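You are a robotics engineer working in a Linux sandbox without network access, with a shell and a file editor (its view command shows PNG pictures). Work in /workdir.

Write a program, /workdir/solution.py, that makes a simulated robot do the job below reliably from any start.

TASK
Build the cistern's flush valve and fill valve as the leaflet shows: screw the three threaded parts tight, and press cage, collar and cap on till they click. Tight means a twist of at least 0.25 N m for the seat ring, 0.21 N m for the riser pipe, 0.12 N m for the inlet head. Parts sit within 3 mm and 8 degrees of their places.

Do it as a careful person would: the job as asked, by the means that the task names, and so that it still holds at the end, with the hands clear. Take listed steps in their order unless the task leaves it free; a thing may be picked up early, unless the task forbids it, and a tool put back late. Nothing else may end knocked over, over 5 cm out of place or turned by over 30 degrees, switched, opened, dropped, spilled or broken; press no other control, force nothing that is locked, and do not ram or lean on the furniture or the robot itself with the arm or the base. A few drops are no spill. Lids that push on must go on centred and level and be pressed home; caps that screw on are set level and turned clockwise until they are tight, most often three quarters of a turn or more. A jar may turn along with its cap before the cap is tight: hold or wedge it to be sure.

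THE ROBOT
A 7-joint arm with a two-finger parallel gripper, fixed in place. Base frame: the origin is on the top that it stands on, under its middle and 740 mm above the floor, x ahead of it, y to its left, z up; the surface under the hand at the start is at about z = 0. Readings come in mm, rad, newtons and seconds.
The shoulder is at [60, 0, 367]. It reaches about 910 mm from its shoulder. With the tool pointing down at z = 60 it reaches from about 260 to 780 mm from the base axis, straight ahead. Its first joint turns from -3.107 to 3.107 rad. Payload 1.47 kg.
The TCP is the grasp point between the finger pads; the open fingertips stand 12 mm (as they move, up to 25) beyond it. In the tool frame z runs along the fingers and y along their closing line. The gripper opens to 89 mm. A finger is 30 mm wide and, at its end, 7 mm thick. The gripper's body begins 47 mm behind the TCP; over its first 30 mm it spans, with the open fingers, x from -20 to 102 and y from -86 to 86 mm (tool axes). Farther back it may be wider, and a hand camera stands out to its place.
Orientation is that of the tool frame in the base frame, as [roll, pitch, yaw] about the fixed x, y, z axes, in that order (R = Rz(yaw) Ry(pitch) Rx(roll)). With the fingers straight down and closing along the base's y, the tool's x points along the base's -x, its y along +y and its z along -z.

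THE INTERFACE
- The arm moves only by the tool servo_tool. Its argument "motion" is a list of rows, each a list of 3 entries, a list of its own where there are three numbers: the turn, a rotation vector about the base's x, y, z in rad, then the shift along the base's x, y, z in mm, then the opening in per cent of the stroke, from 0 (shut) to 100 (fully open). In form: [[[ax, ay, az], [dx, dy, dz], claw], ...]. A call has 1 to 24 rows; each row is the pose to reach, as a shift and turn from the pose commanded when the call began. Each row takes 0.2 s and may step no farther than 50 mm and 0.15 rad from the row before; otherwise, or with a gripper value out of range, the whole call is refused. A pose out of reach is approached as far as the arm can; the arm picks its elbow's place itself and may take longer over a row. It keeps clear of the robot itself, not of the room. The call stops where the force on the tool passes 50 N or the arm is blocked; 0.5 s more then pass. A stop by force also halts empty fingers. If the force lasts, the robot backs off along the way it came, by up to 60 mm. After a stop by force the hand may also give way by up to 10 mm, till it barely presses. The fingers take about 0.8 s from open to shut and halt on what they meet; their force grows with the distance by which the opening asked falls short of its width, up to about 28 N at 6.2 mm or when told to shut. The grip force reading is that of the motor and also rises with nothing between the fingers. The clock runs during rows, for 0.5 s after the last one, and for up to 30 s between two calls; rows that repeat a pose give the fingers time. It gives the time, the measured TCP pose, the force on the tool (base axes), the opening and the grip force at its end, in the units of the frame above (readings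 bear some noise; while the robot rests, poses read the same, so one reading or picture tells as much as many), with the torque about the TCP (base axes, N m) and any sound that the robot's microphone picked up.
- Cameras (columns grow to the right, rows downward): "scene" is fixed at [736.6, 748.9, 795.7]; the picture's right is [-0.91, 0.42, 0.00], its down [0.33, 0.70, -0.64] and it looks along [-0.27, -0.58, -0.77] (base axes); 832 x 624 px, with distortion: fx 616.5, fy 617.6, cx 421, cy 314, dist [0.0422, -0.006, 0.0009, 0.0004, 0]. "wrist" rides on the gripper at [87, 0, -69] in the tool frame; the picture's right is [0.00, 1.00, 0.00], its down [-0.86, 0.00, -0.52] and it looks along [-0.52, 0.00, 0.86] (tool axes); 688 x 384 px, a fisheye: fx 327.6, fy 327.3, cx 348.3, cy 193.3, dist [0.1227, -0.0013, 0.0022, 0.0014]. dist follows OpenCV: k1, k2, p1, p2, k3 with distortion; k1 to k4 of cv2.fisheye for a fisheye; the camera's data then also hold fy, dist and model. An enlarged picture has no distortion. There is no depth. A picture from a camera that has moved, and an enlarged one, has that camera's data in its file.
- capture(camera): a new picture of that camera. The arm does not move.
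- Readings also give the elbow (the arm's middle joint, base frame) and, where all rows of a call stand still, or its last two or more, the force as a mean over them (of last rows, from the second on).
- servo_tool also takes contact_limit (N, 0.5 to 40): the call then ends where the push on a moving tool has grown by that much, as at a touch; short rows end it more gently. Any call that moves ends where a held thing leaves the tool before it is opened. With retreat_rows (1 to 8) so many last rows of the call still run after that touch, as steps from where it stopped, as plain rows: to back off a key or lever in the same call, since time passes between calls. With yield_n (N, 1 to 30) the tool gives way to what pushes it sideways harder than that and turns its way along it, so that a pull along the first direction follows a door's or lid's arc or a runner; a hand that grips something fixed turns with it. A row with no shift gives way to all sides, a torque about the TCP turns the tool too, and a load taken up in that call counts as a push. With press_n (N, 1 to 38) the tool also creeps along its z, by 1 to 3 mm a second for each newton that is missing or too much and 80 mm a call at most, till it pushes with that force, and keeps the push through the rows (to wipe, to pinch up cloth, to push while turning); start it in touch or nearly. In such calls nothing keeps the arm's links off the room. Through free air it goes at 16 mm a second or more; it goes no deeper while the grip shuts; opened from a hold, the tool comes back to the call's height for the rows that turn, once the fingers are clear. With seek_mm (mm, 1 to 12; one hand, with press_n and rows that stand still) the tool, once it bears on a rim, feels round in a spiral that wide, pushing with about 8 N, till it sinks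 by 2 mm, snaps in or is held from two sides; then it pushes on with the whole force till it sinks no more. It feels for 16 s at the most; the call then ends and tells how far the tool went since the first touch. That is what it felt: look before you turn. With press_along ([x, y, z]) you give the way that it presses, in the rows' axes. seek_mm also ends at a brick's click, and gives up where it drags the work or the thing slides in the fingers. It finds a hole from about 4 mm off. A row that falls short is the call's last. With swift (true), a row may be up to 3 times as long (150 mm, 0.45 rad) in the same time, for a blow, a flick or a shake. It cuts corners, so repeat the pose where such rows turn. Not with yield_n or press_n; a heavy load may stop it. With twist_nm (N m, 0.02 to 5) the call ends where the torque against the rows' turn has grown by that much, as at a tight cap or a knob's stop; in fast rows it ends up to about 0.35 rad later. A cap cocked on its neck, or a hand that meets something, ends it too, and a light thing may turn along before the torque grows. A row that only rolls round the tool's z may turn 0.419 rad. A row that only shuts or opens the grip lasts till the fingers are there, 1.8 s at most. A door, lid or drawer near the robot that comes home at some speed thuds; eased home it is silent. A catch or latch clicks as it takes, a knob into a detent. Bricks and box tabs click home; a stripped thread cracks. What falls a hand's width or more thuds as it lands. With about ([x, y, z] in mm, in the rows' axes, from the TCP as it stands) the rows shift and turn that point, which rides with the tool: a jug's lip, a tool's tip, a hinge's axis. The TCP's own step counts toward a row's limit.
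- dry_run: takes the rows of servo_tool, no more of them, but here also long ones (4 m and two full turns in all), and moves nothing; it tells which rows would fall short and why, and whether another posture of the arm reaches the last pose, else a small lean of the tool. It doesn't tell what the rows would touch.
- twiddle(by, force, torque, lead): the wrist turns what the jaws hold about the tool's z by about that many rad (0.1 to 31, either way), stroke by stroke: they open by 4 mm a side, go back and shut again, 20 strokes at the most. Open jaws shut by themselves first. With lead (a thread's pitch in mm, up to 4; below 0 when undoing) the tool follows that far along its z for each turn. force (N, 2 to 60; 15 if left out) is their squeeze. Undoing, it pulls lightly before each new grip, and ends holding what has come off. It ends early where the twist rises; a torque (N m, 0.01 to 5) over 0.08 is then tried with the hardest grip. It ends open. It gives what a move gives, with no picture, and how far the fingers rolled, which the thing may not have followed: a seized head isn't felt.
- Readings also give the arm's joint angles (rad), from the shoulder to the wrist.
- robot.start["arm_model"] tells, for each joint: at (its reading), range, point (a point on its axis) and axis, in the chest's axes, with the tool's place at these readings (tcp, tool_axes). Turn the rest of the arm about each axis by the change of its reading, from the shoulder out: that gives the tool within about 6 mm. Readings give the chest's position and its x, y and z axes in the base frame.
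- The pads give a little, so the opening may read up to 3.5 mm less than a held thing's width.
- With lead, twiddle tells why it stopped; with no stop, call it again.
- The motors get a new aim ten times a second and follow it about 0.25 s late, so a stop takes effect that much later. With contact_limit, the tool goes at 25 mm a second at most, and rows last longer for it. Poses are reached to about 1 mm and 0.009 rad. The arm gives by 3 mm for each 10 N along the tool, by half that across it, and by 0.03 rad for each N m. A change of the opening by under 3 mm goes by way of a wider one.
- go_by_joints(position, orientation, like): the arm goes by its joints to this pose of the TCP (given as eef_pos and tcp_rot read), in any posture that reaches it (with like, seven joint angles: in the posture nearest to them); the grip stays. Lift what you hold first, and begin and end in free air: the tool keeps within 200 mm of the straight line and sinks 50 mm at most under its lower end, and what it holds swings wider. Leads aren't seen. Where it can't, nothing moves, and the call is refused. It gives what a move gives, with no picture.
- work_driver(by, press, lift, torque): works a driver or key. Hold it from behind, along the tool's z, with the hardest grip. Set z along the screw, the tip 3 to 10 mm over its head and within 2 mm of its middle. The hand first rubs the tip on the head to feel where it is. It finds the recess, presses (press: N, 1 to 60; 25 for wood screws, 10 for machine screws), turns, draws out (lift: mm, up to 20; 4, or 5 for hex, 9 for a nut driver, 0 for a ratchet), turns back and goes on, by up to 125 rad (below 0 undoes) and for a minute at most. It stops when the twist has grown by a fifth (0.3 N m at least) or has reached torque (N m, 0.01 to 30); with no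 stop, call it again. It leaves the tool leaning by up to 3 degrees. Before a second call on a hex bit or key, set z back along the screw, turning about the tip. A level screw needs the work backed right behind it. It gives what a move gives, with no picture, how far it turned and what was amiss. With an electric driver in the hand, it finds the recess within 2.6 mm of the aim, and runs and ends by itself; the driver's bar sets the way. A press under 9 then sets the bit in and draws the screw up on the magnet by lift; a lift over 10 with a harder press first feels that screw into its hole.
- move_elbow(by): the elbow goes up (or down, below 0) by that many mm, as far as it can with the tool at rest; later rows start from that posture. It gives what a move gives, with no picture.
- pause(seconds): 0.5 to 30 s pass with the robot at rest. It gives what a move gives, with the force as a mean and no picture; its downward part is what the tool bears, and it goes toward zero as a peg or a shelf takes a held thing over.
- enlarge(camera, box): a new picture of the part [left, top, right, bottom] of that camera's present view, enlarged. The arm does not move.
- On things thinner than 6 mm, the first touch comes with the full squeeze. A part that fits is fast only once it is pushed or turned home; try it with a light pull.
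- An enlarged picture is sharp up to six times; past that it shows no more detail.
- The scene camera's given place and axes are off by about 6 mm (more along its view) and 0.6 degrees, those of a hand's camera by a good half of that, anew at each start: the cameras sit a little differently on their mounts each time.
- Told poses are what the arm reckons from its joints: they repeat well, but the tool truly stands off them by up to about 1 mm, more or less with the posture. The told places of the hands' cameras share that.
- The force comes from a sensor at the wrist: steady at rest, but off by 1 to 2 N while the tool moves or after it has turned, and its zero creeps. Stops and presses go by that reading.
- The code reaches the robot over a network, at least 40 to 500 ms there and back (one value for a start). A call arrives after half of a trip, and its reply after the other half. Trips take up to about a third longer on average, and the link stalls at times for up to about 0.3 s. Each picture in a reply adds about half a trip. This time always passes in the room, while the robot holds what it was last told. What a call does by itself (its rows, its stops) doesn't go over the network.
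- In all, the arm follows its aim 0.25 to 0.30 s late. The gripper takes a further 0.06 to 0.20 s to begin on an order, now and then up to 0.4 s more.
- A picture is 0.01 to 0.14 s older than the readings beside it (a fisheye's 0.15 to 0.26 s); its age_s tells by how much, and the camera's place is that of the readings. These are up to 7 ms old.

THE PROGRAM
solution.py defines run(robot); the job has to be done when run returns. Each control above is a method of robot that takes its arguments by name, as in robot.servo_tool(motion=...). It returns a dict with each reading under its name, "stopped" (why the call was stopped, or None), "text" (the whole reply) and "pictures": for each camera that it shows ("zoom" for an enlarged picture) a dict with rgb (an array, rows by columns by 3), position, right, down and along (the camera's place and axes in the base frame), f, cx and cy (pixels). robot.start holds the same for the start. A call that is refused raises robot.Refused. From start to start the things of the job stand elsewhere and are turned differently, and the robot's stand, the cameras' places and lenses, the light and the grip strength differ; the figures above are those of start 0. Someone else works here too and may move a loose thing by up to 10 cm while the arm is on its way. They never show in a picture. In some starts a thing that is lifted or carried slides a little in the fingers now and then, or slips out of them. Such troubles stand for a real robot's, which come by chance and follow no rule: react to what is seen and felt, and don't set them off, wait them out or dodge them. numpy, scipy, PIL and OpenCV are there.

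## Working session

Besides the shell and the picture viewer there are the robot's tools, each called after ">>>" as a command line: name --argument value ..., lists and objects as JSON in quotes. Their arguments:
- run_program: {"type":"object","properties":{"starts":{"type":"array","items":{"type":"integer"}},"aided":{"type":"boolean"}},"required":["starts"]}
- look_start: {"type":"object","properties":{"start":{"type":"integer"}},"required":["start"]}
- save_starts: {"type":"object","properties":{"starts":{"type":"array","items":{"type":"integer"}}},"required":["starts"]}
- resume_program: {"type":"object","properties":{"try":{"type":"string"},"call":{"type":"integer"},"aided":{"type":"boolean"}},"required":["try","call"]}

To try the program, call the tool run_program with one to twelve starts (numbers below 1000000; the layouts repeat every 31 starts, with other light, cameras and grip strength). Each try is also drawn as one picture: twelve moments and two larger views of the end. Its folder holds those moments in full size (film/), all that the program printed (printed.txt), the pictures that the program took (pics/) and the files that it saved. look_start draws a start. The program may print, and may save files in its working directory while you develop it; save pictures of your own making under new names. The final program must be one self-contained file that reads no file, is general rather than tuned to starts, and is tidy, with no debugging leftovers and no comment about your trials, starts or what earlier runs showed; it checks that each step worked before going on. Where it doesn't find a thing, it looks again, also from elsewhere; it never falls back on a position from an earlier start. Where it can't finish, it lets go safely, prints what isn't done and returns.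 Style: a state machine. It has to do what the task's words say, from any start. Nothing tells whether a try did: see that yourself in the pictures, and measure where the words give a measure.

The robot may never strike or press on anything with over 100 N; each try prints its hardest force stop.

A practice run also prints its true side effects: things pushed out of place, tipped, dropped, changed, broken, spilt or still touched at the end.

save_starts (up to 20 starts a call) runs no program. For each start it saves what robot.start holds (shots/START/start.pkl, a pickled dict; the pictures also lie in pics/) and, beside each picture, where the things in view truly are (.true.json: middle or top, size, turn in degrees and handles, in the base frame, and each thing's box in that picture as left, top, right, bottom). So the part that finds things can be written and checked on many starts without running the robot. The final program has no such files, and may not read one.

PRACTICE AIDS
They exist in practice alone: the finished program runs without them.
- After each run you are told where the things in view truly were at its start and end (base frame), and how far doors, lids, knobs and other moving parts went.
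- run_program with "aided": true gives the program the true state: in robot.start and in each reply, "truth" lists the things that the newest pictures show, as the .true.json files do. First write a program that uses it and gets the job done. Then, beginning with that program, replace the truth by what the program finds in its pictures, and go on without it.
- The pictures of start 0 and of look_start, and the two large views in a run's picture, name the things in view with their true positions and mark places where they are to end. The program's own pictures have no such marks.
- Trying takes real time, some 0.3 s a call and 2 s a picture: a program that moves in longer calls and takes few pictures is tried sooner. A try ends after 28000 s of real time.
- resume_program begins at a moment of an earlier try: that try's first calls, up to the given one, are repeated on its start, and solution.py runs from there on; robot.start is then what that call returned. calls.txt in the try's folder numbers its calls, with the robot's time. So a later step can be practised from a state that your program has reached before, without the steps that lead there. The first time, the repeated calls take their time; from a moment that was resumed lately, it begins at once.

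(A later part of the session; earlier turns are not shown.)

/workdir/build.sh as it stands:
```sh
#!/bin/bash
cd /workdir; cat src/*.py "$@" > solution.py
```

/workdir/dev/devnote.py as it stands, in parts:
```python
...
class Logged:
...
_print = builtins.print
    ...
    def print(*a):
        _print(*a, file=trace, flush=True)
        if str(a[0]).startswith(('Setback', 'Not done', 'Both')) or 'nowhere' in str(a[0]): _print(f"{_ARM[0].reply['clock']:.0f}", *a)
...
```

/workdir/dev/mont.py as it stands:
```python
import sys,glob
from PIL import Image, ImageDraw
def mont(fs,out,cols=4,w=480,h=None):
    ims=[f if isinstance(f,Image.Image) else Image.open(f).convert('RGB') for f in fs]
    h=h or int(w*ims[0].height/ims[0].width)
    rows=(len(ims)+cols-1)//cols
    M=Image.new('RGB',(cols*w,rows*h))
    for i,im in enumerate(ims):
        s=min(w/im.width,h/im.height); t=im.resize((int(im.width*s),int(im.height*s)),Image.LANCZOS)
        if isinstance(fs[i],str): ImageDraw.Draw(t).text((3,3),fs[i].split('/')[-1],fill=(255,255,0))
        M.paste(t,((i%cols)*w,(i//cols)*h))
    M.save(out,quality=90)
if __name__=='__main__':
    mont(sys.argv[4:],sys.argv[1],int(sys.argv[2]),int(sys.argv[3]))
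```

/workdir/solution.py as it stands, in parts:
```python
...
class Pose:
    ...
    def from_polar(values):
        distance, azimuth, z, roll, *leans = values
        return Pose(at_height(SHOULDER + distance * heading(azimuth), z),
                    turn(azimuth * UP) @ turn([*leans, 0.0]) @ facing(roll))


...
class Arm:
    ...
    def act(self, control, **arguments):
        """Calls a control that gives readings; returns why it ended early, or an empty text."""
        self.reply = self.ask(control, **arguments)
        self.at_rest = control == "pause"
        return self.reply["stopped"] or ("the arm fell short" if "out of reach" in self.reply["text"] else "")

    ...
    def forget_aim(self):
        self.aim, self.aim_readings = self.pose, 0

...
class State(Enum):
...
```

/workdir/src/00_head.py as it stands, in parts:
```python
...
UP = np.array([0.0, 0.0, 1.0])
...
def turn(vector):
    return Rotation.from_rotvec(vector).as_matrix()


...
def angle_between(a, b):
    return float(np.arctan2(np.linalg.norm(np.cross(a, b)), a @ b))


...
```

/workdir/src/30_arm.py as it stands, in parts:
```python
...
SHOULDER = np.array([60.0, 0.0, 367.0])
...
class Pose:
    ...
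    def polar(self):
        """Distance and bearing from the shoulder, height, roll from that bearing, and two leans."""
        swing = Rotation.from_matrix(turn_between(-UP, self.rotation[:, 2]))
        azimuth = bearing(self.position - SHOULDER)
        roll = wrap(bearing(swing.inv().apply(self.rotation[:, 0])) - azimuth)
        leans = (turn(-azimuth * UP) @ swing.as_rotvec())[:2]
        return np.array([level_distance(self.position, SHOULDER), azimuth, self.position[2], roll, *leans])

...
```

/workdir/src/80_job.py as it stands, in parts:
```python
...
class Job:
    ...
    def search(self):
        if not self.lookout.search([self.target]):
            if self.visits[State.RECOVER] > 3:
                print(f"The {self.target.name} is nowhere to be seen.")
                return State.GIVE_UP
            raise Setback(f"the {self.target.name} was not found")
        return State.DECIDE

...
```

```bash
cd /workdir; python3 - <<'E'
import pickle,numpy as np
np.set_printoptions(suppress=True,precision=3,linewidth=170)
st=pickle.load(open('shots/0/start.pkl','rb'))
m=st['arm_model']; print(m)
E
grep -h go_by_joints runs/0[23]*/log.txt | grep -v REFUSED | python3 -c "
import sys,re
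for l in sys.stdin:
    print(re.search(r'eef_pos: ([^|]*)',l).group(1), [round(float(x),2) for x in re.search(r\"'like': \[([^\]]*)\",l).group(1).split(',')], re.search(r'joint angles: ([^|]*)',l).group(1), l.split('|')[-1].strip()[:100])
"
```

```text
{'at': [1.69681, -0.76184, -1.58493, 2.07712, -0.83357, 1.20236, -2.65726], 'range': [[-3.05433, 3.05433], [-2.02458, 2.05949], [-3.05433, 3.05433], [-0.05236, 3.15905], [-3.05433, 3.05433], [-1.65806, 3.10669], [-3.05433, 3.05433]], 'point': [[60.0, 0.0, 0.0], [60.0, 0.0, 0.0], [85.4, -200.6, 212.0], [137.6, -194.6, 211.5], [463.9, -88.3, 137.1], [463.9, -88.3, 137.1], [531.3, -53.0, 40.2]], 'axis': [[0.0, 0.0, 1.0], [-0.9921, -0.1257, 0.0], [0.0868, -0.6848, 0.7235], [-0.077, 0.7195, 0.6902], [0.8266, 0.4332, -0.3594], [-0.4645, 0.8856, -0.0009], [0.0012, -0.0004, -1.0]], 'slides': [False, False, False, False, False, False, False], 'tcp': [531.5, -53.1, -109.6], 'tool_axes': [[-1.0, 0.0012, -0.0012], [0.0012, 1.0, -0.0004], [0.0012, -0.0004, -1.0]]}
[471.3, 77.8, 389.8]  [0.19, -0.3, 0.0, 2.3, 0.0, 1.2, 2.35] [0.175, -0.201, 0.01, 2.073, 0.003, 1.271, 2.347]  elbow: [52.8, -0.9, 665.1]
[280.4, -350.7, 390.1]  [-1.01, -0.3, 0.0, 2.3, 0.0, 1.2, -0.55] [-0.988, -0.22, -0.021, 2.093, -0.005, 1.265, -0.546]  elbow: [52.1, 10.2, 663.8]
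[282.8, -200.8, 389.7]  [-0.73, -0.3, 0.0, 2.3, 0.0, 1.2, 0.53] [-0.717, -0.616, -0.01, 2.409, -0.009, 1.351, 0.532]  elbow: [-36.1, 83.0, 636.0]
[351.5, -72.8, 390.2]  [-0.25, -0.3, 0.0, 2.3, 0.0, 1.2, 0.26] [-0.239, -0.616, -0.005, 2.407, 0.0, 1.351, 0.26]  elbow: [-62.9, 30.1, 637.0]
[331.8, 184.3, 389.6]  [0.6, -0.3, 0.0, 2.3, 0.0, 1.2, -0.55] [0.581, -0.513, 0.009, 2.34, 0.009, 1.316, -0.56]  elbow: [-21.8, -54.0, 647.8]
[473.8, 314.8, 390.3]  [0.65, -0.3, 0.0, 2.3, 0.0, 1.2, -1.93] [0.522, 0.145, 0.14, 1.686, -0.019, 1.316, -1.92]  elbow: [138.2, 53.1, 649.1]
[444.5, 90.4, 389.9]  [0.23, -0.3, 0.0, 2.3, 0.0, 1.2, 2.36] [0.223, -0.283, 0.007, 2.152, 0.002, 1.272, 2.354]  elbow: [29.1, -7.0, 663.1]
[521.2, 194.8, 389.7]  [0.4, -0.3, 0.0, 2.3, 0.0, 1.2, -1.56] [0.253, 0.075, 0.155, 1.773, -0.016, 1.295, -1.548]  elbow: [129.1, 26.1, 655.0]
[87.6, -345.1, 390.7]  [-1.49, -0.3, 0.0, 2.3, 0.0, 1.2, 0.55] [-1.449, -0.454, -0.037, 2.293, -0.016, 1.3, 0.56]  elbow: [48.0, 80.1, 653.1]
[376.4, 20.9, 390.0]  [0.07, -0.3, 0.0, 2.3, 0.0, 1.2, 0.53] [0.058, -0.559, 0.009, 2.37, 0.002, 1.326, 0.525]  elbow: [-50.0, -5.9, 643.2]
[615.6, 481.9, 337.5]  [0.72, -0.3, 0.0, 2.3, 0.0, 1.2, -0.26] [0.595, 0.6, 0.122, 1.365, 0.112, 0.702, -0.36]  elbow: [229.0, 121.9, 579.1]
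[79.6, -364.1, 389.9]  [-1.52, -0.3, 0.0, 2.3, 0.0, 1.2, 0.0] [-1.471, -0.387, -0.038, 2.241, -0.017, 1.288, 0.017]  elbow: [52.1, 61.9, 658.0]
[436.7, 42.4, 389.9]  [0.11, -0.3, 0.0, 2.3, 0.0, 1.2, -0.0] [0.115, -0.333, 0.0, 2.196, -0.005, 1.283, 0.007]  elbow: [14.0, -4.9, 661.1]
[472.6, 316.0, 390.0]  [0.65, -0.3, 0.0, 2.3, 0.0, 1.2, 0.52] [0.653, 0.14, 0.0, 1.691, 0.003, 1.311, 0.524]  elbow: [134.1, 56.0, 649.8]
[347.4, -311.8, 389.8]  [-0.83, -0.3, 0.0, 2.3, 0.0, 1.2, 1.31] [-0.824, -0.183, -0.002, 2.058, -0.002, 1.267, 1.311]  elbow: [59.0, 0.9, 664.9]
[299.7, -380.1, 389.4]  [-1.01, -0.3, 0.0, 2.3, 0.0, 1.2, -0.0] [-1.0, -0.098, -0.007, 1.97, -0.003, 1.271, 0.003]  elbow: [72.1, -19.9, 664.0]
[353.1, -61.2, 390.1]  [-0.2, -0.3, 0.0, 2.3, 0.0, 1.2, -0.0] [-0.197, -0.618, -0.007, 2.409, -0.003, 1.354, 0.0]  elbow: [-64.1, 24.0, 635.8]
[444.3, -336.6, 389.8]  [-0.72, -0.3, 0.0, 2.3, 0.0, 1.2, -0.54] [-0.661, 0.108, -0.063, 1.731, 0.009, 1.302, -0.546]  elbow: [124.1, -53.9, 652.8]
[431.7, 32.8, 388.8]  [0.09, -0.3, 0.0, 2.3, 0.0, 1.2, 2.36] [0.031, -0.351, 0.049, 2.211, 0.016, 1.29, 2.346]  elbow: [9.1, 0.9, 660.0]
[438.2, 43.5, 390.1]  [0.11, -0.3, 0.0, 2.3, 0.0, 1.2, 0.0] [0.12, -0.33, -0.005, 2.19, -0.002, 1.283, 0.005]  elbow: [15.0, -5.8, 660.9]
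[30.8, 494.9, 390.5]  [1.63, -0.3, 0.0, 2.3, 0.0, 1.2, -1.09] [1.56, 0.058, 0.073, 1.791, -0.007, 1.295, -1.091]  elbow: [56.9, 69.1, 656.9]
[-0.5, 293.8, 389.6]  [1.77, -0.3, 0.0, 2.3, 0.0, 1.2, 1.06] [1.709, -0.621, 0.047, 2.412, 0.033, 1.349, 1.033]  elbow: [75.1, -127.0, 636.0]
[240.5, 461.6, 390.4]  [1.2, -0.3, 0.0, 2.3, 0.0, 1.2, 1.09] [1.1, 0.056, 0.101, 1.794, -0.007, 1.29, 1.1]  elbow: [86.1, 63.2, 657.0]
[240.7, 462.5, 389.8]  [1.2, -0.3, 0.0, 2.3, 0.0, 1.2, 1.09] [1.119, 0.061, 0.082, 1.789, -0.009, 1.293, 1.101]  elbow: [87.1, 65.0, 656.0]
[302.6, -175.8, 390.1]  [-0.63, -0.3, 0.0, 2.3, 0.0, 1.2, -0.52] [-0.616, -0.62, -0.007, 2.41, -0.005, 1.351, -0.515]  elbow: [-43.8, 72.9, 635.8]
[367.3, -211.2, 389.8]  [-0.6, -0.3, 0.0, 2.3, 0.0, 1.2, 0.01] [-0.588, -0.361, -0.014, 2.22, -0.003, 1.279, 0.009]  elbow: [14.0, 29.9, 660.0]
[87.3, -348.0, 390.1]  [-1.49, -0.3, 0.0, 2.3, 0.0, 1.2, 0.55] [-1.45, -0.442, -0.035, 2.283, -0.017, 1.3, 0.565]  elbow: [49.1, 77.0, 654.1]
[-140.1, 318.0, 389.6]  [2.13, -0.3, 0.0, 2.3, 0.0, 1.2, 0.0] [2.059, -0.349, 0.065, 2.21, 0.017, 1.279, -0.014]  elbow: [81.1, -47.0, 659.9]
[454.2, -229.9, 390.5]  [-0.53, -0.3, 0.0, 2.3, 0.0, 1.2, -0.0] [-0.335, -0.075, -0.188, 1.941, -0.01, 1.278, 0.009]  elbow: [84.1, -19.0, 663.0]
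[-19.9, -297.2, 390.3]  [-1.83, -0.3, 0.0, 2.3, 0.0, 1.2, -0.0] [-1.81, -0.592, -0.019, 2.391, -0.01, 1.34, 0.009]  elbow: [87.1, 116.9, 640.2]
[79.4, -361.8, 390.3]  [-1.52, -0.3, 0.0, 2.3, 0.0, 1.2, -0.0] [-1.47, -0.396, -0.037, 2.25, -0.023, 1.288, 0.017]  elbow: [52.1, 64.1, 657.8]
```

```bash
cd /workdir; cat > dev/kin.py <<'E'
exec(open('/workdir/dev/lib.py').read())
import re
M=pickle.load(open('/workdir/shots/0/start.pkl','rb'))['arm_model']
def fk(q):
    R=np.eye(3); t=np.array([0,0,367.]); pts=[]
    for a,p,ax,qq in zip(M['at'],M['point'],M['axis'],q):
        p=np.array(p); r=turn(np.array(ax)*(qq-a)); pts.append(R@p+t); t=t+R@(p-r@p); R=R@r
    return Pose(R@np.array(M['tcp'])+t, R@np.array(M['tool_axes']).T), pts
def entries(pattern):
    for f in sorted(glob.glob(f'/workdir/runs/{pattern}/log.txt')):
        for l in open(f):
            if 'joint angles' in l and l.split()[1]!='pause':
                g=lambda k: np.array(json.loads(re.search(k+r': ([^|]*)',l).group(1)))
                yield f.split('/')[-2], int(l.split()[0]), l.split()[1], g('joint angles'), Pose(g('eef_pos'),Rotation.from_euler('xyz',g('tcp_rot')).as_matrix()), l
E
cat > /tmp/k1.py <<'E'
exec(open('/workdir/dev/kin.py').read())
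for j4 in (3.159,3.1,3.0,2.9,2.8,2.7): print(j4, np.linalg.norm(fk([0,0,0,j4,0,1,0])[1][4]-SHOULDER))
E=list(entries('03[3-6]*'))+list(entries('026*'))
print(len(E))
prev=None
for e in E:
    if "robot's body" in e[5] and e[2]=='servo_tool' and (prev is None or "robot's body" not in prev[5]): print(e[0],e[1],e[3],e[4].polar(),round(e[4].stretch),e[5].split('|')[-1][:60].strip())
    prev=e
print()
last=None
for i,e in enumerate(E):
    if e[4].stretch<175:
        if last!=(e[0],e[1]//30): print(e[0],e[1],e[3],e[4].polar(),round(e[4].stretch))
        last=(e[0],e[1]//30)
E
python3 /tmp/k1.py
```

```text
3.159 134.11526119354014
3.1 151.42342682612056
3.0 181.10086251547378
2.9 210.8456136834895
2.8 240.3905587528191
2.7 269.5543761971817
15167
036_start162 386 [ 0.506 -0.117  0.571  3.114  0.466  0.141  0.496] [214.311   0.905  86.7    -0.788  -0.      0.   ] 142 stopped in row 2: the arm was blocked (arm near the robot's
036_start162 405 [ 2.417  0.873 -2.005  2.641 -2.278 -1.15   3.06 ] [221.899   0.904 231.2    -1.045   0.001   0.002] 184 stops so far: 1
036_start183 123 [-1.543 -0.901  0.047  3.011  0.101  0.234 -0.072] [366.509  -1.518 362.7     0.004   0.002  -0.798] 178 stopped in row 10: the arm was blocked (arm near the robot'

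033_start103 227 [-0.534 -0.333 -0.138  3.035 -0.119  0.436  0.082] [246.121  -0.64  137.1     0.     -0.006  -0.002] 170
033_start103 354 [-0.89  -0.892 -0.314  3.098 -0.304  0.935  0.216] [203.094  -1.119 198.6    -0.005  -0.001   0.002] 150
033_start103 360 [-0.906 -0.874 -0.321  3.142 -0.321  0.876  0.216] [196.826  -1.116 183.     -0.006  -0.001   0.002] 137
033_start104 384 [ 0.497 -0.428 -0.04   3.15  -0.038  0.421  0.286] [212.034   0.474 127.2    -0.265  -0.      0.002] 137
033_start104 393 [ 0.482  0.037 -0.007  3.114  0.005 -0.009  0.26 ] [213.55    0.471  68.     -0.262  -0.001   0.   ] 147
033_start104 528 [ 0.426  0.066 -0.182  3.039  0.36   0.045 -1.297] [233.441   0.132  69.4     1.05    0.004   0.007] 167
033_start105 391 [-0.082 -0.003 -0.784  3.061  0.     0.08  -0.002] [233.526  -0.861  78.5    -0.003   0.004  -0.002] 162
033_start107 77 [-0.862 -0.051 -0.543  3.086 -0.108  0.302  0.07 ] [175.753  -1.361  72.1    -0.002   0.002   0.201] 155
033_start107 165 [ 0.557  0.066 -0.255  3.023  0.34   0.059  0.024] [239.85    0.197  71.2    -0.256   0.003   0.003] 172
033_start109 366 [-0.119 -0.853  0.232  3.089  0.218  0.909 -0.148] [206.547   0.049 199.1    -0.002  -0.004   0.005] 154
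033_start112 55 [ 0.091 -0.133  0.396  3.156  0.225  0.316 -0.134] [154.831   0.395  75.3    -0.002   0.002   0.201] 134
033_start112 60 [-0.003  0.07   0.26   3.143 -0.318  0.136  0.195] [149.243   0.382  52.1     0.     -0.      0.199] 136
033_start112 434 [-0.159 -0.035 -0.087  3.058 -0.045  0.119  0.024] [235.934  -0.232  83.9     0.007  -0.002  -0.   ] 164
033_start113 99 [-0.356 -0.075 -0.162  3.049 -0.054  0.365  0.035] [189.868  -0.505  81.2     0.006  -0.005   0.197] 166
033_start113 197 [-0.585 -0.777 -0.202  3.112 -0.201  0.799  0.136] [210.18   -0.725 183.1    -0.001  -0.002  -0.005] 147
033_start113 210 [-0.744  0.086  0.075  3.114  0.154 -0.058 -0.099] [209.823  -0.725  61.2     0.     -0.002   0.002] 147
033_start113 496 [-0.574 -0.049 -0.801  3.051 -0.248  0.133  0.422] [235.288  -1.287  84.5    -0.265   0.003   0.004] 164
033_start113 637 [ 0.23  -0.223 -2.201  2.927 -1.169  0.195  1.093] [240.237  -1.649  69.3    -0.266  -0.003  -0.003] 171
033_start94 322 [ 0.771 -0.908 -0.234  3.112 -0.225  0.937  0.148] [199.541   0.609 198.6     0.002   0.004   0.002] 147
033_start94 330 [ 0.934 -0.834 -0.503  3.131 -0.494  0.843  0.312] [201.54    0.609 174.4     0.004   0.004   0.   ] 137
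033_start94 361 [-0.684  0.113 -0.239  3.039 -1.248 -0.026  0.885] [196.778  -0.559  62.5    -0.001  -0.004   0.   ] 134
033_start96 213 [-0.565 -0.815 -0.262  3.074 -0.248  0.887  0.176] [211.753  -0.765 197.4     0.001  -0.002   0.005] 158
033_start96 558 [ 0.663  0.037  0.07   3.096  0.01   0.009 -0.014] [220.082   0.732  69.3     0.003   0.004   0.   ] 153
033_start97 57 [-0.351 -0.202  0.063  3.119  0.038  0.424 -0.024] [169.778  -0.304  91.      0.001   0.001   0.201] 146
033_start97 63 [-0.36  -0.087  0.065  3.117  0.026  0.311 -0.017] [167.881  -0.304  74.8     0.002  -0.001   0.199] 146
033_start97 90 [-0.035  0.131  0.117  3.096 -0.321  0.119  0.204] [161.444   0.201  46.3     0.      0.002   0.199] 150
033_start97 320 [-0.218 -0.36  -0.534  3.019 -0.405  0.469  0.267] [246.564  -0.625 137.1    -0.001  -0.001   0.   ] 171
033_start98 64 [ 0.618 -0.4   -0.695  3.007 -0.536  0.513  0.36 ] [246.562   0.084 139.1    -0.002  -0.002   0.003] 172
033_start98 90 [-0.349  0.265 -0.159  3.072 -0.665  0.01   0.447] [150.618  -0.293  29.6     0.003  -0.004   0.204] 150
033_start98 463 [-0.588 -0.017 -0.068  3.03  -0.007  0.138  0.003] [242.933  -0.654  84.      0.001   0.001   0.007] 172
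033_start99 59 [-0.124 -0.218 -0.113  3.107 -0.103  0.255  1.628] [223.848  -0.2   105.1    -1.565  -0.002   0.002] 149
033_start99 74 [-0.497 -0.719 -0.679  3.007 -0.592  0.826  0.408] [234.132  -1.026 183.      0.003   0.004   0.   ] 170
033_start99 90 [ 0.562 -0.382 -0.351  3.047  0.03   0.77   0.436] [165.641   0.442 130.2    -0.649   0.207   0.279] 167
033_start99 126 [ 0.171 -0.216 -0.613  3.143 -0.627  0.215  0.384] [204.511  -0.201  94.5    -0.     -0.002  -0.002] 131
033_start99 152 [-0.974  0.157 -0.154  2.969  0.86   0.026 -0.609] [238.325  -1.38   60.8     0.003  -0.004  -0.002] 172
033_start99 180 [-0.211 -0.166 -0.112  3.121 -0.11   0.183 -1.326] [219.436  -0.283  95.7     1.395  -0.003  -0.003] 145
033_start99 210 [-0.216  0.096 -0.035  3.072 -0.155 -0.026 -0.578] [224.318  -0.199  62.5     0.681  -0.     -0.   ] 159
033_start99 335 [ 0.112 -0.374 -0.541  3.157 -0.567  0.358  0.342] [204.785  -0.2   112.3    -0.002  -0.002  -0.004] 128
033_start99 387 [-0.368 -0.951  0.202  3.049  0.192  1.042 -0.147] [204.393  -0.2   225.5    -0.001   0.002  -0.002] 166
033_start99 392 [-0.38  -0.777  0.218  3.026  0.197  0.888 -0.148] [224.089  -0.205 208.4     0.004   0.002   0.   ] 172
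033_start99 439 [-0.356 -0.702  0.208  3.067  0.197  0.771 -0.145] [223.613  -0.201 186.2     0.006   0.004  -0.005] 161
033_start99 504 [-0.061 -0.429  0.785  3.023  0.637  0.525 -0.422] [239.67    0.528 135.7     0.002   0.002   0.004] 165
033_start99 510 [-0.113 -0.159  0.791  3.037  0.49   0.246 -0.326] [238.656   0.517  99.4     0.003   0.002   0.002] 164
034_start107 153 [ 0.485  0.063 -0.206  3.028  0.258  0.052  0.082] [240.438   0.197  71.6    -0.256  -0.001  -0.002] 171
035_start114 87 [ 0.232 -0.93   0.12   3.128  0.115  0.942 -0.08 ] [195.659   0.312 198.3     0.004  -0.004  -0.002] 143
035_start114 98 [ 0.229 -0.918  0.113  3.121  0.117  0.941 -0.084] [196.734   0.313 199.2     0.      0.004   0.002] 145
035_start114 173 [ 0.417 -0.822 -0.653  3.068 -0.621  0.878 -0.101] [215.692  -0.06  181.      0.525  -0.003  -0.004] 151
035_start114 184 [-0.211  0.206  0.4    3.023  0.866 -0.11  -1.133] [215.781  -0.067  51.4     0.519  -0.004  -0.   ] 156
035_start114 383 [-0.609 -0.325 -0.265  3.018 -0.204  0.449  0.14 ] [249.366  -0.815 137.6    -0.002  -0.004   0.002] 175
035_start116 397 [-0.298  0.019 -0.323  3.026  0.051  0.101 -0.031] [242.562  -0.64   78.4    -0.001  -0.002   0.005] 173
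035_start119 498 [ 0.637  0.035 -0.541  3.056  0.344  0.058 -0.229] [230.93   -0.016  73.9    -0.002   0.002  -0.   ] 162
035_start122 331 [ 0.192 -0.115  0.227  3.115  0.199  0.145 -0.126] [217.699   0.347  88.6    -0.002   0.002   0.004] 146
035_start122 559 [-0.496  0.01  -0.414  3.136 -0.517 -0.002  0.335] [199.982  -0.725  69.6    -0.003  -0.002   0.003] 134
035_start123 294 [-0.805 -0.845 -0.672  3.07  -0.635  0.904  0.429] [212.635  -1.295 181.5     0.003  -0.001   0.001] 150
035_start123 300 [-0.703 -0.148 -0.834  3.101 -0.672  0.182  0.431] [212.731  -1.295  88.9    -0.004  -0.002   0.002] 141
035_start123 330 [-0.339 -0.969 -0.714  3.103 -0.693  0.998  0.468] [199.583  -0.835 183.1    -0.003   0.004   0.002] 139
035_start124 54 [-0.504 -0.126 -0.178  3.067 -0.068  0.4    0.042] [184.377  -0.657  86.6     0.002   0.      0.201] 161
035_start124 61 [-0.483 -0.019 -0.182  3.061 -0.012  0.3    0.01 ] [182.726  -0.66   70.8    -0.004   0.      0.202] 163
035_start126 241 [-0.723 -0.771  0.276  3.056  0.258  0.852 -0.18 ] [220.318  -0.511 197.4    -0.002   0.002  -0.004] 163
035_start126 346 [ 1.117 -0.169 -0.456  3.161 -0.506  0.154  1.059] [199.717   0.863  88.6    -0.753   0.      0.003] 128
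035_start130 51 [-0.436 -0.218  0.339  3.096  0.295  0.262  1.377] [225.319  -0.201 105.1    -1.565   0.003   0.002] 150
035_start130 66 [-0.803 -0.614 -0.288  3.023 -0.246  0.73   0.168] [236.691  -1.023 183.2     0.      0.002   0.   ] 173
035_start130 91 [0.182 0.026 0.264 3.07  0.579 0.38  0.091] [148.193   0.536  62.3    -0.756   0.239   0.252] 153
035_start130 151 [-0.302 -0.201  0.169  3.161  0.171  0.183 -0.105] [205.537  -0.206  94.2     0.007  -0.004   0.002] 133
035_start133 366 [ 0.161 -0.126  0.237  3.126  0.22   0.145 -0.136] [213.867   0.317  88.6    -0.003   0.002   0.004] 142
035_start133 610 [-0.862 -0.843 -0.857  3.047 -0.796  0.908  0.536] [218.279  -1.492 172.2     0.003   0.002   0.002] 152
035_start138 184 [-0.122  0.059  0.23   3.033 -0.29   0.052  0.461] [238.498   0.201  71.5    -0.264  -0.002  -0.002] 169
035_start138 372 [ 0.333 -0.15   0.452  3.143  0.454  0.147 -0.276] [206.479   0.609  88.7    -0.     -0.002  -0.002] 134
035_start138 420 [-0.246 -0.072  0.159  3.156  0.136  0.058  0.447] [204.1    -0.144  78.6    -0.526  -0.004   0.   ] 135
035_start138 552 [-0.553  0.017 -0.093  3.074 -0.056  0.054  0.038] [227.836  -0.631  74.      0.003  -0.006   0.002] 159
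035_start141 59 [ 0.642 -0.791  0.571  3.051  0.534  0.869  0.641] [219.867   1.076 187.2    -1.013   0.004  -0.001] 158
035_start141 93 [ 0.559 -0.03  -0.262  3.054  0.134  0.314  0.11 ] [186.584   0.312  73.4    -0.258   0.053   0.194] 164
035_start149 238 [ 0.56  -1.012 -0.672  3.084 -0.651  1.049  0.457] [202.019   0.064 196.6    -0.001   0.006  -0.007] 146
035_start149 243 [ 0.538 -0.955 -0.71   3.108 -0.693  0.976  0.454] [200.654   0.05  181.1     0.004   0.006  -0.003] 138
036_start161 50 [-0.639 -0.236  0.614  3.084  0.497  0.288  1.244] [225.183  -0.202 105.2    -1.561  -0.      0.004] 151
036_start161 65 [-0.969 -0.602 -0.073  3.032 -0.061  0.71   0.038] [235.885  -1.023 182.7     0.      0.002   0.   ] 172
036_start161 90 [-0.005  0.026  0.442  3.072  0.555  0.382  0.106] [146.89    0.536  62.2    -0.755   0.237   0.256] 153
036_start161 121 [-0.45  -0.082  0.323  3.087  0.209  0.136 -0.136] [226.299  -0.2    87.     -0.001   0.002   0.002] 154
036_start161 871 [-0.326 -0.168  0.049  3.117  0.016  0.192 -1.398] [219.793  -0.29   96.2     1.395  -0.006   0.001] 146
036_start161 900 [-0.204  0.098 -0.028  3.075 -0.089 -0.037 -0.625] [224.535  -0.201  62.5     0.683   0.     -0.006] 158
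036_start161 1013 [ 0.344 -0.428 -0.878  3.126 -0.855  0.438  0.525] [204.963  -0.202 112.2    -0.002  -0.002  -0.002] 129
036_start161 1020 [ 0.588 -0.143 -1.007  3.06  -0.63   0.202  0.412] [225.789  -0.2    90.3    -0.004   0.004   0.005] 154
036_start161 1065 [-0.37  -0.946  0.201  3.047  0.19   1.037 -0.152] [205.219  -0.203 225.4     0.004   0.     -0.002] 166
036_start161 1119 [-0.37  -0.696  0.227  3.061  0.213  0.773 -0.147] [224.279  -0.2   186.5     0.      0.004  -0.001] 162
036_start161 1183 [-0.04  -0.419  0.745  3.023  0.604  0.517 -0.403] [240.38    0.522 135.9     0.002   0.005   0.003] 166
036_start161 1200 [-0.37  -0.588  0.248  3.079  0.215  0.651 -0.131] [225.045  -0.201 164.9    -0.005  -0.008   0.002] 156
036_start162 133 [ 1.438  0.763 -1.67   2.868  2.47   0.52  -1.77 ] [372.961  -0.602 187.6    -0.006  -0.004  -0.797] 156
036_start162 267 [-0.302 -0.735  0.014  3.051  0.012  0.831 -0.002] [221.363  -0.292 196.9    -0.006   0.001   0.005] 166
036_start162 272 [-0.302 -0.681  0.014  3.079  0.009  0.745 -0.009] [221.038  -0.293 181.2     0.005  -0.004   0.002] 158
036_start162 377 [ 0.581 -0.775  0.452  3.087  0.429  0.824  0.497] [213.666   0.902 181.7    -0.785  -0.      0.   ] 151
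036_start162 391 [ 0.538 -0.787  0.515  3.084  0.49   0.834  0.717] [214.182   0.903 181.     -1.046  -0.001  -0.002] 150
036_start163 151 [-0.084 -0.763 -0.103  3.025 -0.077  1.08   0.063] [173.935  -0.168 199.2    -0.003   0.      0.201] 174
036_start168 83 [ 0.159 -0.112  0.454  3.143  0.213  0.304 -0.133] [158.256   0.52   73.9     0.009  -0.003   0.199] 137
036_start168 90 [ 0.487  0.283 -0.209  3.07  -0.747 -0.014  0.506] [148.073   0.519  28.4    -0.     -0.001   0.199] 147
036_start168 124 [ 0.784  1.257 -1.176  2.868  2.053  0.206 -0.202] [348.885  -1.492 201.5    -0.549  -0.498  -0.823] 156
036_start168 384 [-0.367 -0.058 -0.058  3.138 -0.065  0.063  0.302] [209.921  -0.402  78.6    -0.261  -0.001   0.   ] 140
036_start168 390 [-0.37   0.216 -0.051  3.091 -0.065 -0.168  0.305] [210.512  -0.401  44.6    -0.262  -0.001  -0.001] 154
036_start170 80 [-0.393 -0.082  0.169  3.105 -0.25   0.463 -0.127] [136.141  -0.33   74.6     0.475  -0.16    0.316] 149
036_start170 377 [ 0.209 -0.34   0.234  3.026  0.168  0.456 -0.103] [247.257   0.386 139.2    -0.002  -0.006   0.002] 173
036_start170 402 [ 0.068  0.017 -0.103  3.021 -0.012  0.106 -0.799] [245.237  -0.033  79.4     0.81   -0.004   0.003] 175
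036_start172 51 [ 1.154 -0.731 -0.113  3.084 -0.108  0.785  1.154] [217.934   1.071 186.8    -1.08   -0.     -0.004] 156
036_start172 61 [ 0.944  0.194  0.253  3.063  0.407 -0.12   0.805] [217.886   1.072  49.8    -1.088   0.001  -0.001] 158
036_start172 90 [ 1.401  0.079 -0.974  3.037  0.682  0.29  -0.045] [182.627   0.314  63.4    -0.522   0.099   0.176] 160
036_start175 174 [-0.831 -0.756  0.159  3.105  0.148  0.791  0.422] [211.309  -0.725 182.7    -0.518  -0.004   0.   ] 149
036_start175 184 [-0.81   0.255  0.133  3.082  0.162 -0.195  0.408] [209.924  -0.723  39.8    -0.526   0.001  -0.001] 156
036_start175 415 [-0.164 -0.08  -0.552  3.152 -0.572  0.072  0.353] [197.829  -0.491  78.8    -0.005   0.004   0.001] 129
036_start175 421 [-0.234  0.079 -0.459  3.133 -0.546 -0.072  0.349] [197.511  -0.497  62.2     0.001   0.004   0.   ] 135
036_start175 464 [-0.129 -0.087 -1.339  3.03  -0.576  0.164  0.646] [234.938  -1.283  84.6    -0.26   -0.004   0.006] 164
036_start175 609 [-0.117 -0.49  -1.915  2.89  -1.421  0.464  0.716] [239.925  -1.643  69.      0.259   0.001   0.002] 172
036_start176 53 [ 0.22  -0.918  0.126  3.126  0.124  0.93  -0.087] [197.602   0.306 198.      0.003  -0.002  -0.004] 143
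036_start176 60 [ 1.138 -1.107 -1.279  3.087 -1.253  1.122  0.764] [199.045   0.311 138.3     0.005  -0.001  -0.   ] 124
036_start176 160 [-0.117 -0.031 -0.168  3.056 -0.337  0.314 -0.182] [186.8    -0.284  73.4     0.511  -0.097   0.18 ] 162
036_start176 273 [-0.438 -0.34  -0.492  3.011 -0.36   0.461  0.237] [249.534  -0.819 136.8     0.002   0.002   0.002] 175
036_start176 448 [ 0.82   0.031 -0.016  3.061  0.002  0.052  0.003] [230.479   0.802  72.6    -0.003   0.001   0.005] 163
036_start176 453 [ 0.799  0.147  0.002  3.042  0.007 -0.044 -0.007] [231.878   0.798  56.7     0.001  -0.001   0.001] 168
036_start176 612 [ 0.176  0.023 -0.225  3.11   0.023  0.01  -1.319] [215.05   -0.065  70.      1.311  -0.005   0.001] 148
036_start177 130 [ 0.482 -0.257 -0.761  3.101 -0.377  0.618  0.237] [133.276  -0.121  91.7     0.004  -0.001   0.351] 148
036_start177 271 [-0.852 -0.724 -0.061  3.094 -0.061  0.77   0.045] [215.988  -0.896 183.1    -0.003  -0.002  -0.001] 153
036_start177 486 [ 0.026 -0.068  0.623  3.07   0.291  0.136 -0.19 ] [229.111   0.548  85.5     0.002  -0.002   0.003] 158
036_start177 630 [-0.295 -0.545 -1.85   2.948 -1.518  0.517  1.002] [219.538  -1.681  68.9     0.      0.006  -0.002] 152
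036_start179 57 [-0.328 -0.079  0.553  3.114  0.18   0.304 -0.112] [166.275   0.15   72.2     0.004  -0.002   0.204] 147
036_start179 62 [-0.401  0.08   0.422  3.1   -0.346  0.18   0.215] [162.636   0.146  54.      0.008  -0.003   0.202] 149
036_start183 98 [-0.504 -0.41  -0.625  3.049 -0.508  0.49   0.948] [234.95   -0.955 134.7    -0.622   0.004   0.003] 160
036_start183 128 [-1.271  0.119 -0.265  3.108 -0.047 -0.881  0.042] [365.315  -1.518 187.3     0.      0.003  -0.801] 149
036_start183 490 [-0.853 -0.143 -0.808  3.138 -0.789  0.147  0.229] [197.405  -1.362  84.3     0.261  -0.     -0.   ] 127
026_start68 57 [-0.627 -0.234  0.595  3.084  0.492  0.288  1.246] [225.027  -0.203 105.1    -1.562   0.003   0.004] 151
026_start68 72 [-0.974 -0.599 -0.063  3.03  -0.059  0.712  0.047] [236.227  -1.024 182.6    -0.004  -0.004   0.001] 172
026_start69 210 [-0.117 -0.74  -0.232  3.047 -0.211  0.833  0.145] [223.404  -0.294 196.6     0.001   0.001   0.   ] 166
026_start69 294 [ 0.728 -0.747  0.243  3.101  0.234  0.784  0.621] [213.005   0.896 181.2    -0.778  -0.     -0.003] 149
026_start69 303 [ 0.656 -0.002  0.305  3.121  0.195  0.023  0.656] [212.381   0.896  72.5    -0.787   0.004  -0.001] 144
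026_start69 481 [ 0.438 -0.028  0.147  3.149  0.222  0.021 -0.393] [203.225   0.502  73.3     0.252   0.001   0.002] 136
026_start70 126 [ 0.021 -0.777 -0.234  3.021 -0.176  1.091  0.141] [175.13   -0.177 199.8     0.003  -0.002   0.199] 174
026_start75 50 [ 0.105 -0.115  0.527  3.145  0.258  0.304 -0.15 ] [157.649   0.523  73.7    -0.005  -0.001   0.199] 137
026_start75 85 [ 0.791  1.396 -1.018  2.836  2.164  0.274 -0.126] [345.633  -1.493 169.1    -0.546  -0.505  -0.828] 171
026_start75 92 [ 0.829  1.302 -1.161  2.892  1.99   0.248 -0.101] [345.696  -1.491 201.4    -0.546  -0.503  -0.821] 154
026_start75 329 [-0.33  -0.059 -0.105  3.131 -0.091  0.08   0.323] [210.289  -0.401  78.9    -0.264  -0.002   0.008] 142
026_start75 334 [-0.396  0.077 -0.047  3.115 -0.103 -0.052  0.326] [210.51   -0.405  62.4    -0.262   0.002  -0.   ] 146
026_start77 80 [-0.485 -0.094  0.276  3.107 -0.201  0.471 -0.15 ] [135.544  -0.333  75.8     0.462  -0.157   0.319] 149
026_start77 331 [-0.009 -0.37   0.517  3.018  0.394  0.483 -0.264] [246.42    0.385 139.3     0.003   0.001   0.002] 172
026_start79 54 [ 0.436 -0.051 -0.124  3.079  0.152  0.312  0.101] [178.987   0.327  73.7    -0.262   0.056   0.195] 157
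026_start79 60 [ 0.284  0.278  0.162  3.004  0.613  0.059 -0.225] [176.774   0.327  28.3    -0.271   0.057   0.193] 171
026_start82 131 [ 0.693 -0.147 -0.571  2.904 -2.046  0.461  2.532] [317.542   0.068 137.3    -0.527  -0.326  -0.563] 149
026_start84 140 [-0.225 -0.215  0.133  3.114  0.063  0.595 -0.044] [131.715  -0.118  92.3     0.003   0.001   0.354] 147
026_start84 290 [-0.953 -0.757  0.126  3.06   0.115  0.84  -0.082] [220.012  -0.859 197.6     0.002  -0.001  -0.002] 163
026_start84 471 [-0.019 -0.061  0.681  3.075  0.316  0.12  -0.199] [228.206   0.55   84.1    -0.004  -0.002   0.   ] 156
026_start84 480 [ 0.216  0.103  0.112  3.025 -0.707  0.019  0.485] [227.964   0.549  64.8    -0.001  -0.      0.   ] 162
026_start84 625 [-0.316 -0.586 -1.834  2.943 -1.524  0.562  1.   ] [220.842  -1.685  69.2     0.003   0.002   0.   ] 153
026_start84 630 [-0.169 -0.635 -2.005  2.899 -1.662  0.569  1.1  ] [221.519  -1.688  51.1     0.006   0.002  -0.001] 161
026_start86 59 [ 2.318  0.124 -1.97   3.096  0.464  0.328 -0.279] [167.293   0.162  72.4    -0.007  -0.004   0.204] 148
026_start86 64 [ 2.433 -0.108 -2.494  3.086 -0.562  0.194  0.354] [163.819   0.153  54.     -0.001   0.004   0.197] 149
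026_start89 568 [-0.826  0.016 -0.274  3.124 -0.297  0.007  0.726] [208.102  -1.001  69.7    -0.528  -0.006   0.003] 142
026_start89 573 [-0.833  0.169 -0.246  3.096 -0.298 -0.12   0.737] [209.156  -0.99   51.2    -0.527  -0.005   0.003] 150
026_start90 123 [-0.625 -0.609 -0.421  3.023 -0.358  0.719  0.887] [236.88   -0.946 177.8    -0.644   0.002   0.001] 171
026_start90 463 [-0.822 -0.143 -0.829  3.131 -0.775  0.154  1.271] [199.521  -1.362  84.6    -0.786  -0.001   0.004] 129
```

```bash
cd /workdir; cat > /tmp/k2.py <<'E'
exec(open('/workdir/dev/kin.py').read())
E=list(entries('0[23]*'))
def stats(a,b):
    P=np.array([fk(a+s*(b-a))[0].position for s in np.linspace(0,1,21)]); A=[angle_between(fk(a+s*(b-a))[0].rotation[:,2],-UP) for s in np.linspace(0,1,21)]
    return np.round([np.linalg.norm(P-P[0],axis=1).max(), (P[:,2]-P[0,2]).min(), max(A)*57.3])
for p,e in zip(E,E[1:]):
    if e[2]=='go_by_joints':
        t=lambda x: float(re.search(r'clock: ([^|]*)',x[5]).group(1))
        print(e[0],p[3].round(1),stats(p[3],e[3]),round(t(e)-t(p),1))
a=np.array([-2.25, 0.508, 1.236, 1.541, 2.658, -1.436, -2.704]); print('refused',stats(a,np.array([-1.42,-0.25,0,2.12,0,1.27,0])))
a=np.array([2.416, 0.871, -2.005, 2.641, -2.278, -1.15, 3.056]); print('162',stats(a,np.array([0.9,-0.6,0,2.41,0,1.35,1.04])))
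E
python3 /tmp/k2.py
```

```text
020_start0 [ 2.1 -1.3 -1.   2.  -1.1  1.9 -3.1] [164.   0.  15.] 6.8
023_start40 [-1.4 -0.2  0.4  2.1  0.1  1.3 -0.6] [3. 0. 0.] 1.3
023_start56 [ 0.3 -0.9 -0.7  2.4 -0.5  1.5  1.1] [25. -1.  2.] 2.0
025_start19 [-1.8  0.5  2.   2.   2.7 -1.4 -2.3] [291. -47.  56.] 6.0
025_start19 [ 2.5 -0.7 -1.2  1.9  2.4 -1.5 -2.9] [358.  -1.  89.] 4.3
025_start4 [ 0.5  0.1  0.1  1.7 -0.   1.3 -1.9] [ 1. -0.  0.] 1.0
025_start8 [ 2.  -1.2 -1.   2.  -1.   1.9 -3.1] [134.  -0.  12.] 7.0
025_start8 [ 0.3  0.1  0.2  1.8 -0.   1.3 -1.5] [ 1. -1.  0.] 1.0
026_start75 [ 0.6  0.7 -2.3  2.3  0.5  1.5  0.1] [ 168. -164.   32.] 3.7
026_start82 [ 0.9 -0.7 -0.6  2.4 -0.4  1.4  0.9] [16.  0.  2.] 1.8
026_start86 [ 3.1 -1.2 -1.6  1.3 -1.4  1.2  0.3] [564.   0.  68.] 4.7
026_start90 [ 0.6  0.6 -2.4  2.2  0.4  1.4 -0.4] [ 153. -151.   26.] 3.6
033_start105 [ 2.5  0.4 -2.5  2.2  0.3  1.3 -0.2] [ 133. -132.   21.] 4.0
033_start97 [ 1.1  0.2 -0.5  1.7  0.1  1.3  0.5] [ 2. -2.  0.] 1.7
033_start97 [-0.4 -0.2 -0.4  2.1 -0.1  1.3  1.4] [ 2. -1.  0.] 1.6
033_start98 [ 0.3 -0.3 -1.2  2.  -0.3  1.3  0.3] [34. -1.  4.] 2.5
033_start99 [ 1.7  1.  -2.4  2.3  0.6  1.6 -0.7] [ 193. -182.   45.] 4.7
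035_start122 [-0.7  0.1 -0.1  1.7  0.   1.3 -0.5] [0. 0. 0.] 0.8
035_start126 [ 1.8 -1.2 -1.   2.1 -0.9  1.9 -3. ] [122.  -0.  11.] 6.8
035_start126 [ 2.3  0.5 -2.4  2.2  0.4  1.3 -0.3] [ 138. -136.   23.] 4.8
036_start161 [ 0.5  0.1  1.2  1.8 -0.1  1.3 -1. ] [ 10. -10.   1.] 2.3
036_start161 [ 1.1 -0.7  0.5  2.4  0.3  1.4  0.7] [9. 0. 1.] 1.7
036_start161 [ 0.8  0.1  0.4  1.8 -0.   1.3  1.1] [ 1. -1.  0.] 1.3
036_start161 [ 0.5  0.1  0.7  1.8 -0.1  1.3  1.1] [ 2. -2.  0.] 1.9
036_start161 [ 1.6  0.8 -2.5  2.4  0.4  1.5 -1. ] [ 185. -179.   40.] 4.4
036_start162 [ 1.4  0.7 -2.3  2.2  0.5  1.4 -0.4] [ 154. -151.   27.] 3.4
036_start168 [ 0.6  0.7 -2.3  2.3  0.5  1.4  0.1] [ 167. -163.   31.] 3.9
036_start173 [ 0.1  0.6  2.3  2.2 -0.5  1.4  0.4] [ 149. -146.   26.] 4.0
036_start175 [ 1.4  0.2 -2.   1.9  0.2  1.3 -0.1] [ 46. -46.   6.] 3.0
036_start177 [ 0.5  0.7 -2.6  2.4  0.4  1.4 -0.4] [ 181. -176.   37.] 4.0
036_start183 [ 0.9  0.5 -2.6  2.2  0.3  1.3 -0.2] [ 147. -145.   24.] 3.9
refused [302. -10.  70.]
162 [258. -72.  31.]
```

```bash
cd /workdir; cat dev/mkresume.py; cat dev/hfar.py | head -20; grep -n -E "=====|grip|Setback|identify wrist" runs/036_start173/trace.txt | sed -n 12,60p | cut -c1-170
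```

```text
# usage: mkresume.py RUNDIR CALL [STATE] -> writes dev/resume.py (add it to build.sh extras)
import sys,pickle,base64,zlib,glob
d=glob.glob(f'/workdir/runs/{sys.argv[1]}*')[0]; f=open(d+'/states.pkl','rb'); best=None
while True:
    try: e=pickle.load(f)
    except EOFError: break
    if e[0]==int(sys.argv[2]) and (best is None or (len(sys.argv)>3 and e[1]==sys.argv[3])): best=e
print(d.split('/')[-1],best[:2])
open('/workdir/dev/resume.py','w').write(f"import base64, zlib\nRESUME = pickle.loads(zlib.decompress(base64.b64decode({base64.b64encode(zlib.compress(pickle.dumps(best)))!r})))\n")

def hook(job):
    for b in job.bench.leaflet: b.half = (216, *b.half[1:])
    del job.steps[3:]
63: 110.2 identify wrist overflow collar 0.52 ((fill float, 0.17), (overflow collar, 0.55)) [-59.74 239.57 14] [0.000 0.000 1.000]  <n045>
70: 127.6 ===== DECIDE outlet gasket None call 85 real 274 cpu 63
71: 127.6 ===== PICK outlet gasket overflow tube call 85 real 276 cpu 64
72: 127.6 grip ([392.11 0.48 138.89 0 0 0], 0.00, 0.00, False, 60.00, 41, -11.20) 
79: 135.2 identify wrist overflow tube 0.76 ((overflow tube, 0.82)) [407.39 182.57 75] [0.000 0.000 1.000]  <n050>
80: 135.2 grip ([392.44 0.48 138.89 0 0 0], 0.00, 0.00, False, 60.00, 41, -19.20) 
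81: 142.2 gripped 24.30 25 28.40 (-0.10, -0.10, 0.30) [0.011 0.227 0.211] 
82: 143.8 ===== DECIDE outlet gasket overflow tube call 96 real 294 cpu 65
83: 143.8 ===== SET_DOWN outlet gasket overflow tube call 96 real 294 cpu 65
87: 162.2 ===== DECIDE outlet gasket overflow tube call 106 real 323 cpu 69
88: 162.2 ===== PICK outlet gasket flush seal call 106 real 325 cpu 70
89: 162.2 grip ([175.92 0.9 28.74 -0.79 0.25 0.25], -0.35, 10.49, True, 21.90, 56, 47.15) 
94: 170.1 identify wrist flush seal 0.87 ((flush seal, 0.87)) [170.67 137.79 3.5] [0.000 0.000 1.000]  <n053>
95: 170.1 grip ([175.35 0.9 28.74 -0.79 0.25 0.25], -0.35, 10.49, True, 21.81, 56, 39.15) 
96: 176.5 gripped 40.80 40 28.10 (-0.10, -0.30, -0.30) [0.273 -0.177 -0.244] 
97: 178.1 ===== DECIDE outlet gasket flush seal call 117 real 339 cpu 71
98: 178.1 ===== SET_DOWN outlet gasket flush seal call 117 real 339 cpu 71
102: 192.6 ===== DECIDE outlet gasket flush seal call 127 real 357 cpu 71
103: 192.6 ===== PICK outlet gasket overflow collar call 127 real 359 cpu 72
104: 192.6 grip ([266.45 2.04 39.14 -0.79 0.25 0.25], -0.35, 10.46, True, 4.48, 56, 65.70) 
105: 192.6 grip ([266.13 2.04 39.14 -0.53 0.18 0.3], -0.35, 10.46, True, 3.54, 56, 65.90) 
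109: 202.5 grip ([267.84 2.04 39.14 -0.53 0.18 0.3], -0.35, 10.46, True, 3.10, 49, 64.13) 
113: 207.2 identify wrist overflow collar 0.55 ((fill float, 0.26), (overflow collar, 0.77)) [-61.06 239.8 14] [0.000 0.000 1.000]  <n056>
114: 207.2 grip ([266.94 2.04 39.14 -0.53 0.18 0.3], -0.35, 10.46, True, 2.64, 56, 60.63) 
115: 214.8 gripped 39.20 40 28.10 (-0.20, 0.10, 0.10) [0.471 0.047 -0.044] 
116: 216.4 ===== DECIDE outlet gasket overflow collar call 143 real 387 cpu 77
117: 216.4 ===== SET_DOWN outlet gasket overflow collar call 143 real 387 cpu 77
121: 234.3 ===== DECIDE outlet gasket overflow collar call 153 real 414 cpu 81
122: 234.3 ===== PICK outlet gasket inlet washer call 153 real 414 cpu 81
123: 234.3 grip None 
124: 234.3 ===== MAKE_ROOM outlet gasket inlet washer call 153 real 414 cpu 81
128: 253.6 identify wrist inlet washer 0.35 ((inlet washer, 0.28)) [1025.08 417.74 14.9] [0.722 -0.692 0.001]  <n059>
130: 253.6 identify wrist inlet washer 0.33 ((inlet washer, 0.24)) [989.83 348.69 14.01] [0.654 0.000 0.756]  <n060>
131: 253.6 identify wrist inlet washer 0.26 ((inlet washer, 0.21)) [994.04 156.35 13.86] [0.749 -0.084 0.657]  <n061>
133: 253.6 identify wrist inlet washer 0.60 ((inlet washer, 0.17)) [991.8 314.24 12.76] [0.654 0.001 0.757]  <n062>
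134: 253.6 grip None 
135:Setback: the hand cannot get at the inlet washer.
136: 253.6 ===== RECOVER outlet gasket inlet washer call 165 real 454 cpu 94
137: 272.3 ===== DECIDE outlet gasket inlet washer call 167 real 459 cpu 94
138: 272.3 ===== PICK outlet gasket inlet washer call 167 real 459 cpu 95
139: 272.3 grip None 
140: 272.3 ===== MAKE_ROOM outlet gasket inlet washer call 167 real 459 cpu 95
143: 274.9 identify wrist inlet washer 0.59 ((inlet washer, 0.58)) [991.46 206.61 12.81] [0.650 0.001 0.760]  <n063>
145: 274.9 identify wrist inlet washer 0.67 ((inlet washer, 0.51)) [992.23 206.46 12.73] [0.650 0.001 0.760]  <n064>
146: 274.9 grip None 
147:Setback: the hand cannot get at the inlet washer.
148: 274.9 ===== RECOVER outlet gasket inlet washer call 172 real 483 cpu 102
149: 287.2 ===== DECIDE outlet gasket inlet washer call 174 real 488 cpu 102
150: 287.2 ===== PICK outlet gasket inlet washer call 174 real 488 cpu 102
```

```bash
cd /workdir; python3 dev/mkresume.py 036_start179 480; cat > dev/hj.py <<'E'


def hook(job):
    arm = job.arm
    arm.act("pause", seconds=0.5); arm.forget_aim()
    d, az, z, roll, *_ = arm.aim.polar().tolist()
    for dd, da, zz, rr, like in [(d,0,390,0,False),(d,0,480,0,True),(d+100,0,390,0,True),(d-80,0,390,0,True),(d,0.4,390,0,True),(d,-0.4,390,0,True),(d,0,390,1.5,True),(d,0,390,-1.5,True)][1:]:
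        p = Pose.from_polar([dd, az+da, zz, rr, 0, 0]); t=time.time()
        try:
            arm.act("go_by_joints", position=p.position.tolist(), like=[az+da, -0.3, 0, 2.3, 0, 1.2, -rr], orientation=Rotation.from_matrix(p.rotation).as_euler("xyz").tolist())
            _print(dd,da,zz,rr,'OK',arm.reply['joint angles'],arm.reply['clock'],time.time()-t); break
        except arm.robot.Refused as e:
            _print(dd,da,zz,rr,e,time.time()-t)
    return State.END
E
./build.sh dev/devnote.py dev/resume.py dev/hj.py; python3 -m py_compile solution.py
```

```text
036_start179 (480, 'RECOVER')
```

```bash
cd /workdir; grep -n -E "washer|base|leaflet|mount " runs/036_start173/trace.txt | head -24 | cut -c1-190; cd runs/036_start173; python3 ../../dev/mont.py /tmp/m.png 3 500 $(grep -E "identify.*washer" trace.txt | head -12 | grep -o "n[0-9][0-9][0-9]" | sed 's/$/.jpg/')
```

```text
3:   0.0 base scene 0.85 ((0.26, 0.36), (0.14, 0.00)) 
4:   0.0 leaflet 0.64 [239.17 629.7 0] -3.42 
7:   8.5 base wrist 1.00 ((0.42, 0.32), (0.12, 0.00)) 
10:   8.5 mount wrist [-0.06 1.74 -4.28] [1.37 0.07 0.02] ([249.99 283.19 30], [364.96 283.44 30]) 1.07 
13:  16.4 mount wrist [-0.97 -0.25 -7.48] [-1.37 1.67 0.5] ([246.62 280.87 30], [361.61 280.8 30]) 1.87 
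16:  23.0 mount wrist [-1.28 0.31 -7.6] [-2.97 1.14 0.76] ([246.46 280.69 30], [361.42 280.73 30]) 1.90 
17:  27.3 mount scene [2.27 3.05 -7.88] [8.43 -5.92 0.17] ([246.46 280.69 30], [361.42 280.73 30]) 0.84 
18:  27.3 leaflet 0.70 [252.37 631.67 0] -3.23 
22:  29.7 identify scene inlet washer 0.35 ((inlet washer, 0.23)) [-12.81 454.49 4] [0.000 0.000 1.000]  <n010>
23:  29.7 identify scene inlet washer 0.29 ((inlet washer, 0.10)) [68.78 209.11 4] [0.000 0.000 1.000]  <n011>
24:  29.7 identify scene inlet washer 0.27 ((inlet washer, 0.28)) [5.56 439.19 4] [0.000 0.000 1.000]  <n012>
38:  29.7 identify scene inlet washer 0.57 ((inlet washer, 0.34)) [58.19 439.69 14.13] [-0.640 -0.261 0.722]  <n025>
39:  29.7 identify scene inlet washer 0.54 ((inlet washer, 0.26)) [20.13 304.32 10.2] [-0.369 0.240 0.898]  <n026>
40:  29.7 identify scene inlet washer 0.52 ((inlet washer, 0.31)) [-46.69 254.11 15.27] [-0.203 -0.978 -0.041]  <n027>
44:  60.8 identify wrist inlet washer 0.43 ((inlet washer, 0.16)) [1.68 301.73 4] [0.000 0.000 1.000]  <n030>
46:  60.8 identify wrist inlet washer 0.39 ((inlet washer, 0.15)) [11.41 306.02 4] [0.000 0.000 1.000]  <n031>
47:  60.8 identify wrist inlet washer 0.26 ((inlet washer, 0.18)) [1013.3 327.12 4] [0.000 0.000 1.000]  <n032>
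48:  60.8 identify scene inlet washer 0.30 ((inlet washer, 0.15)) [53.89 226.68 4] [0.000 0.000 1.000]  <n033>
49:  60.8 identify scene inlet washer 0.22 ((inlet washer, 0.17)) [-411.92 78.76 4] [0.000 0.000 1.000]  <n034>
50:  60.8 identify scene inlet washer 0.21 ((inlet washer, 0.19)) [2.89 298.41 4] [0.000 0.000 1.000]  <n035>
52:  60.8 identify wrist inlet washer 0.54 ((inlet washer, 0.51)) [993.48 287.55 14.93] [0.759 0.001 0.651]  <n036>
66: 119.7 mount wrist [-0.94 -0.4 -7.78] [-0.81 2.29 -0.46] ([246.54 280.78 30], [361.51 280.69 30]) 1.94 
69: 127.6 mount wrist [-0.76 -0.31 -7.73] [-1.08 2.52 1.99] ([246.47 280.71 30], [361.43 280.82 30]) 1.93 
122: 234.3 ===== PICK outlet gasket inlet washer call 153 real 414 cpu 81
```

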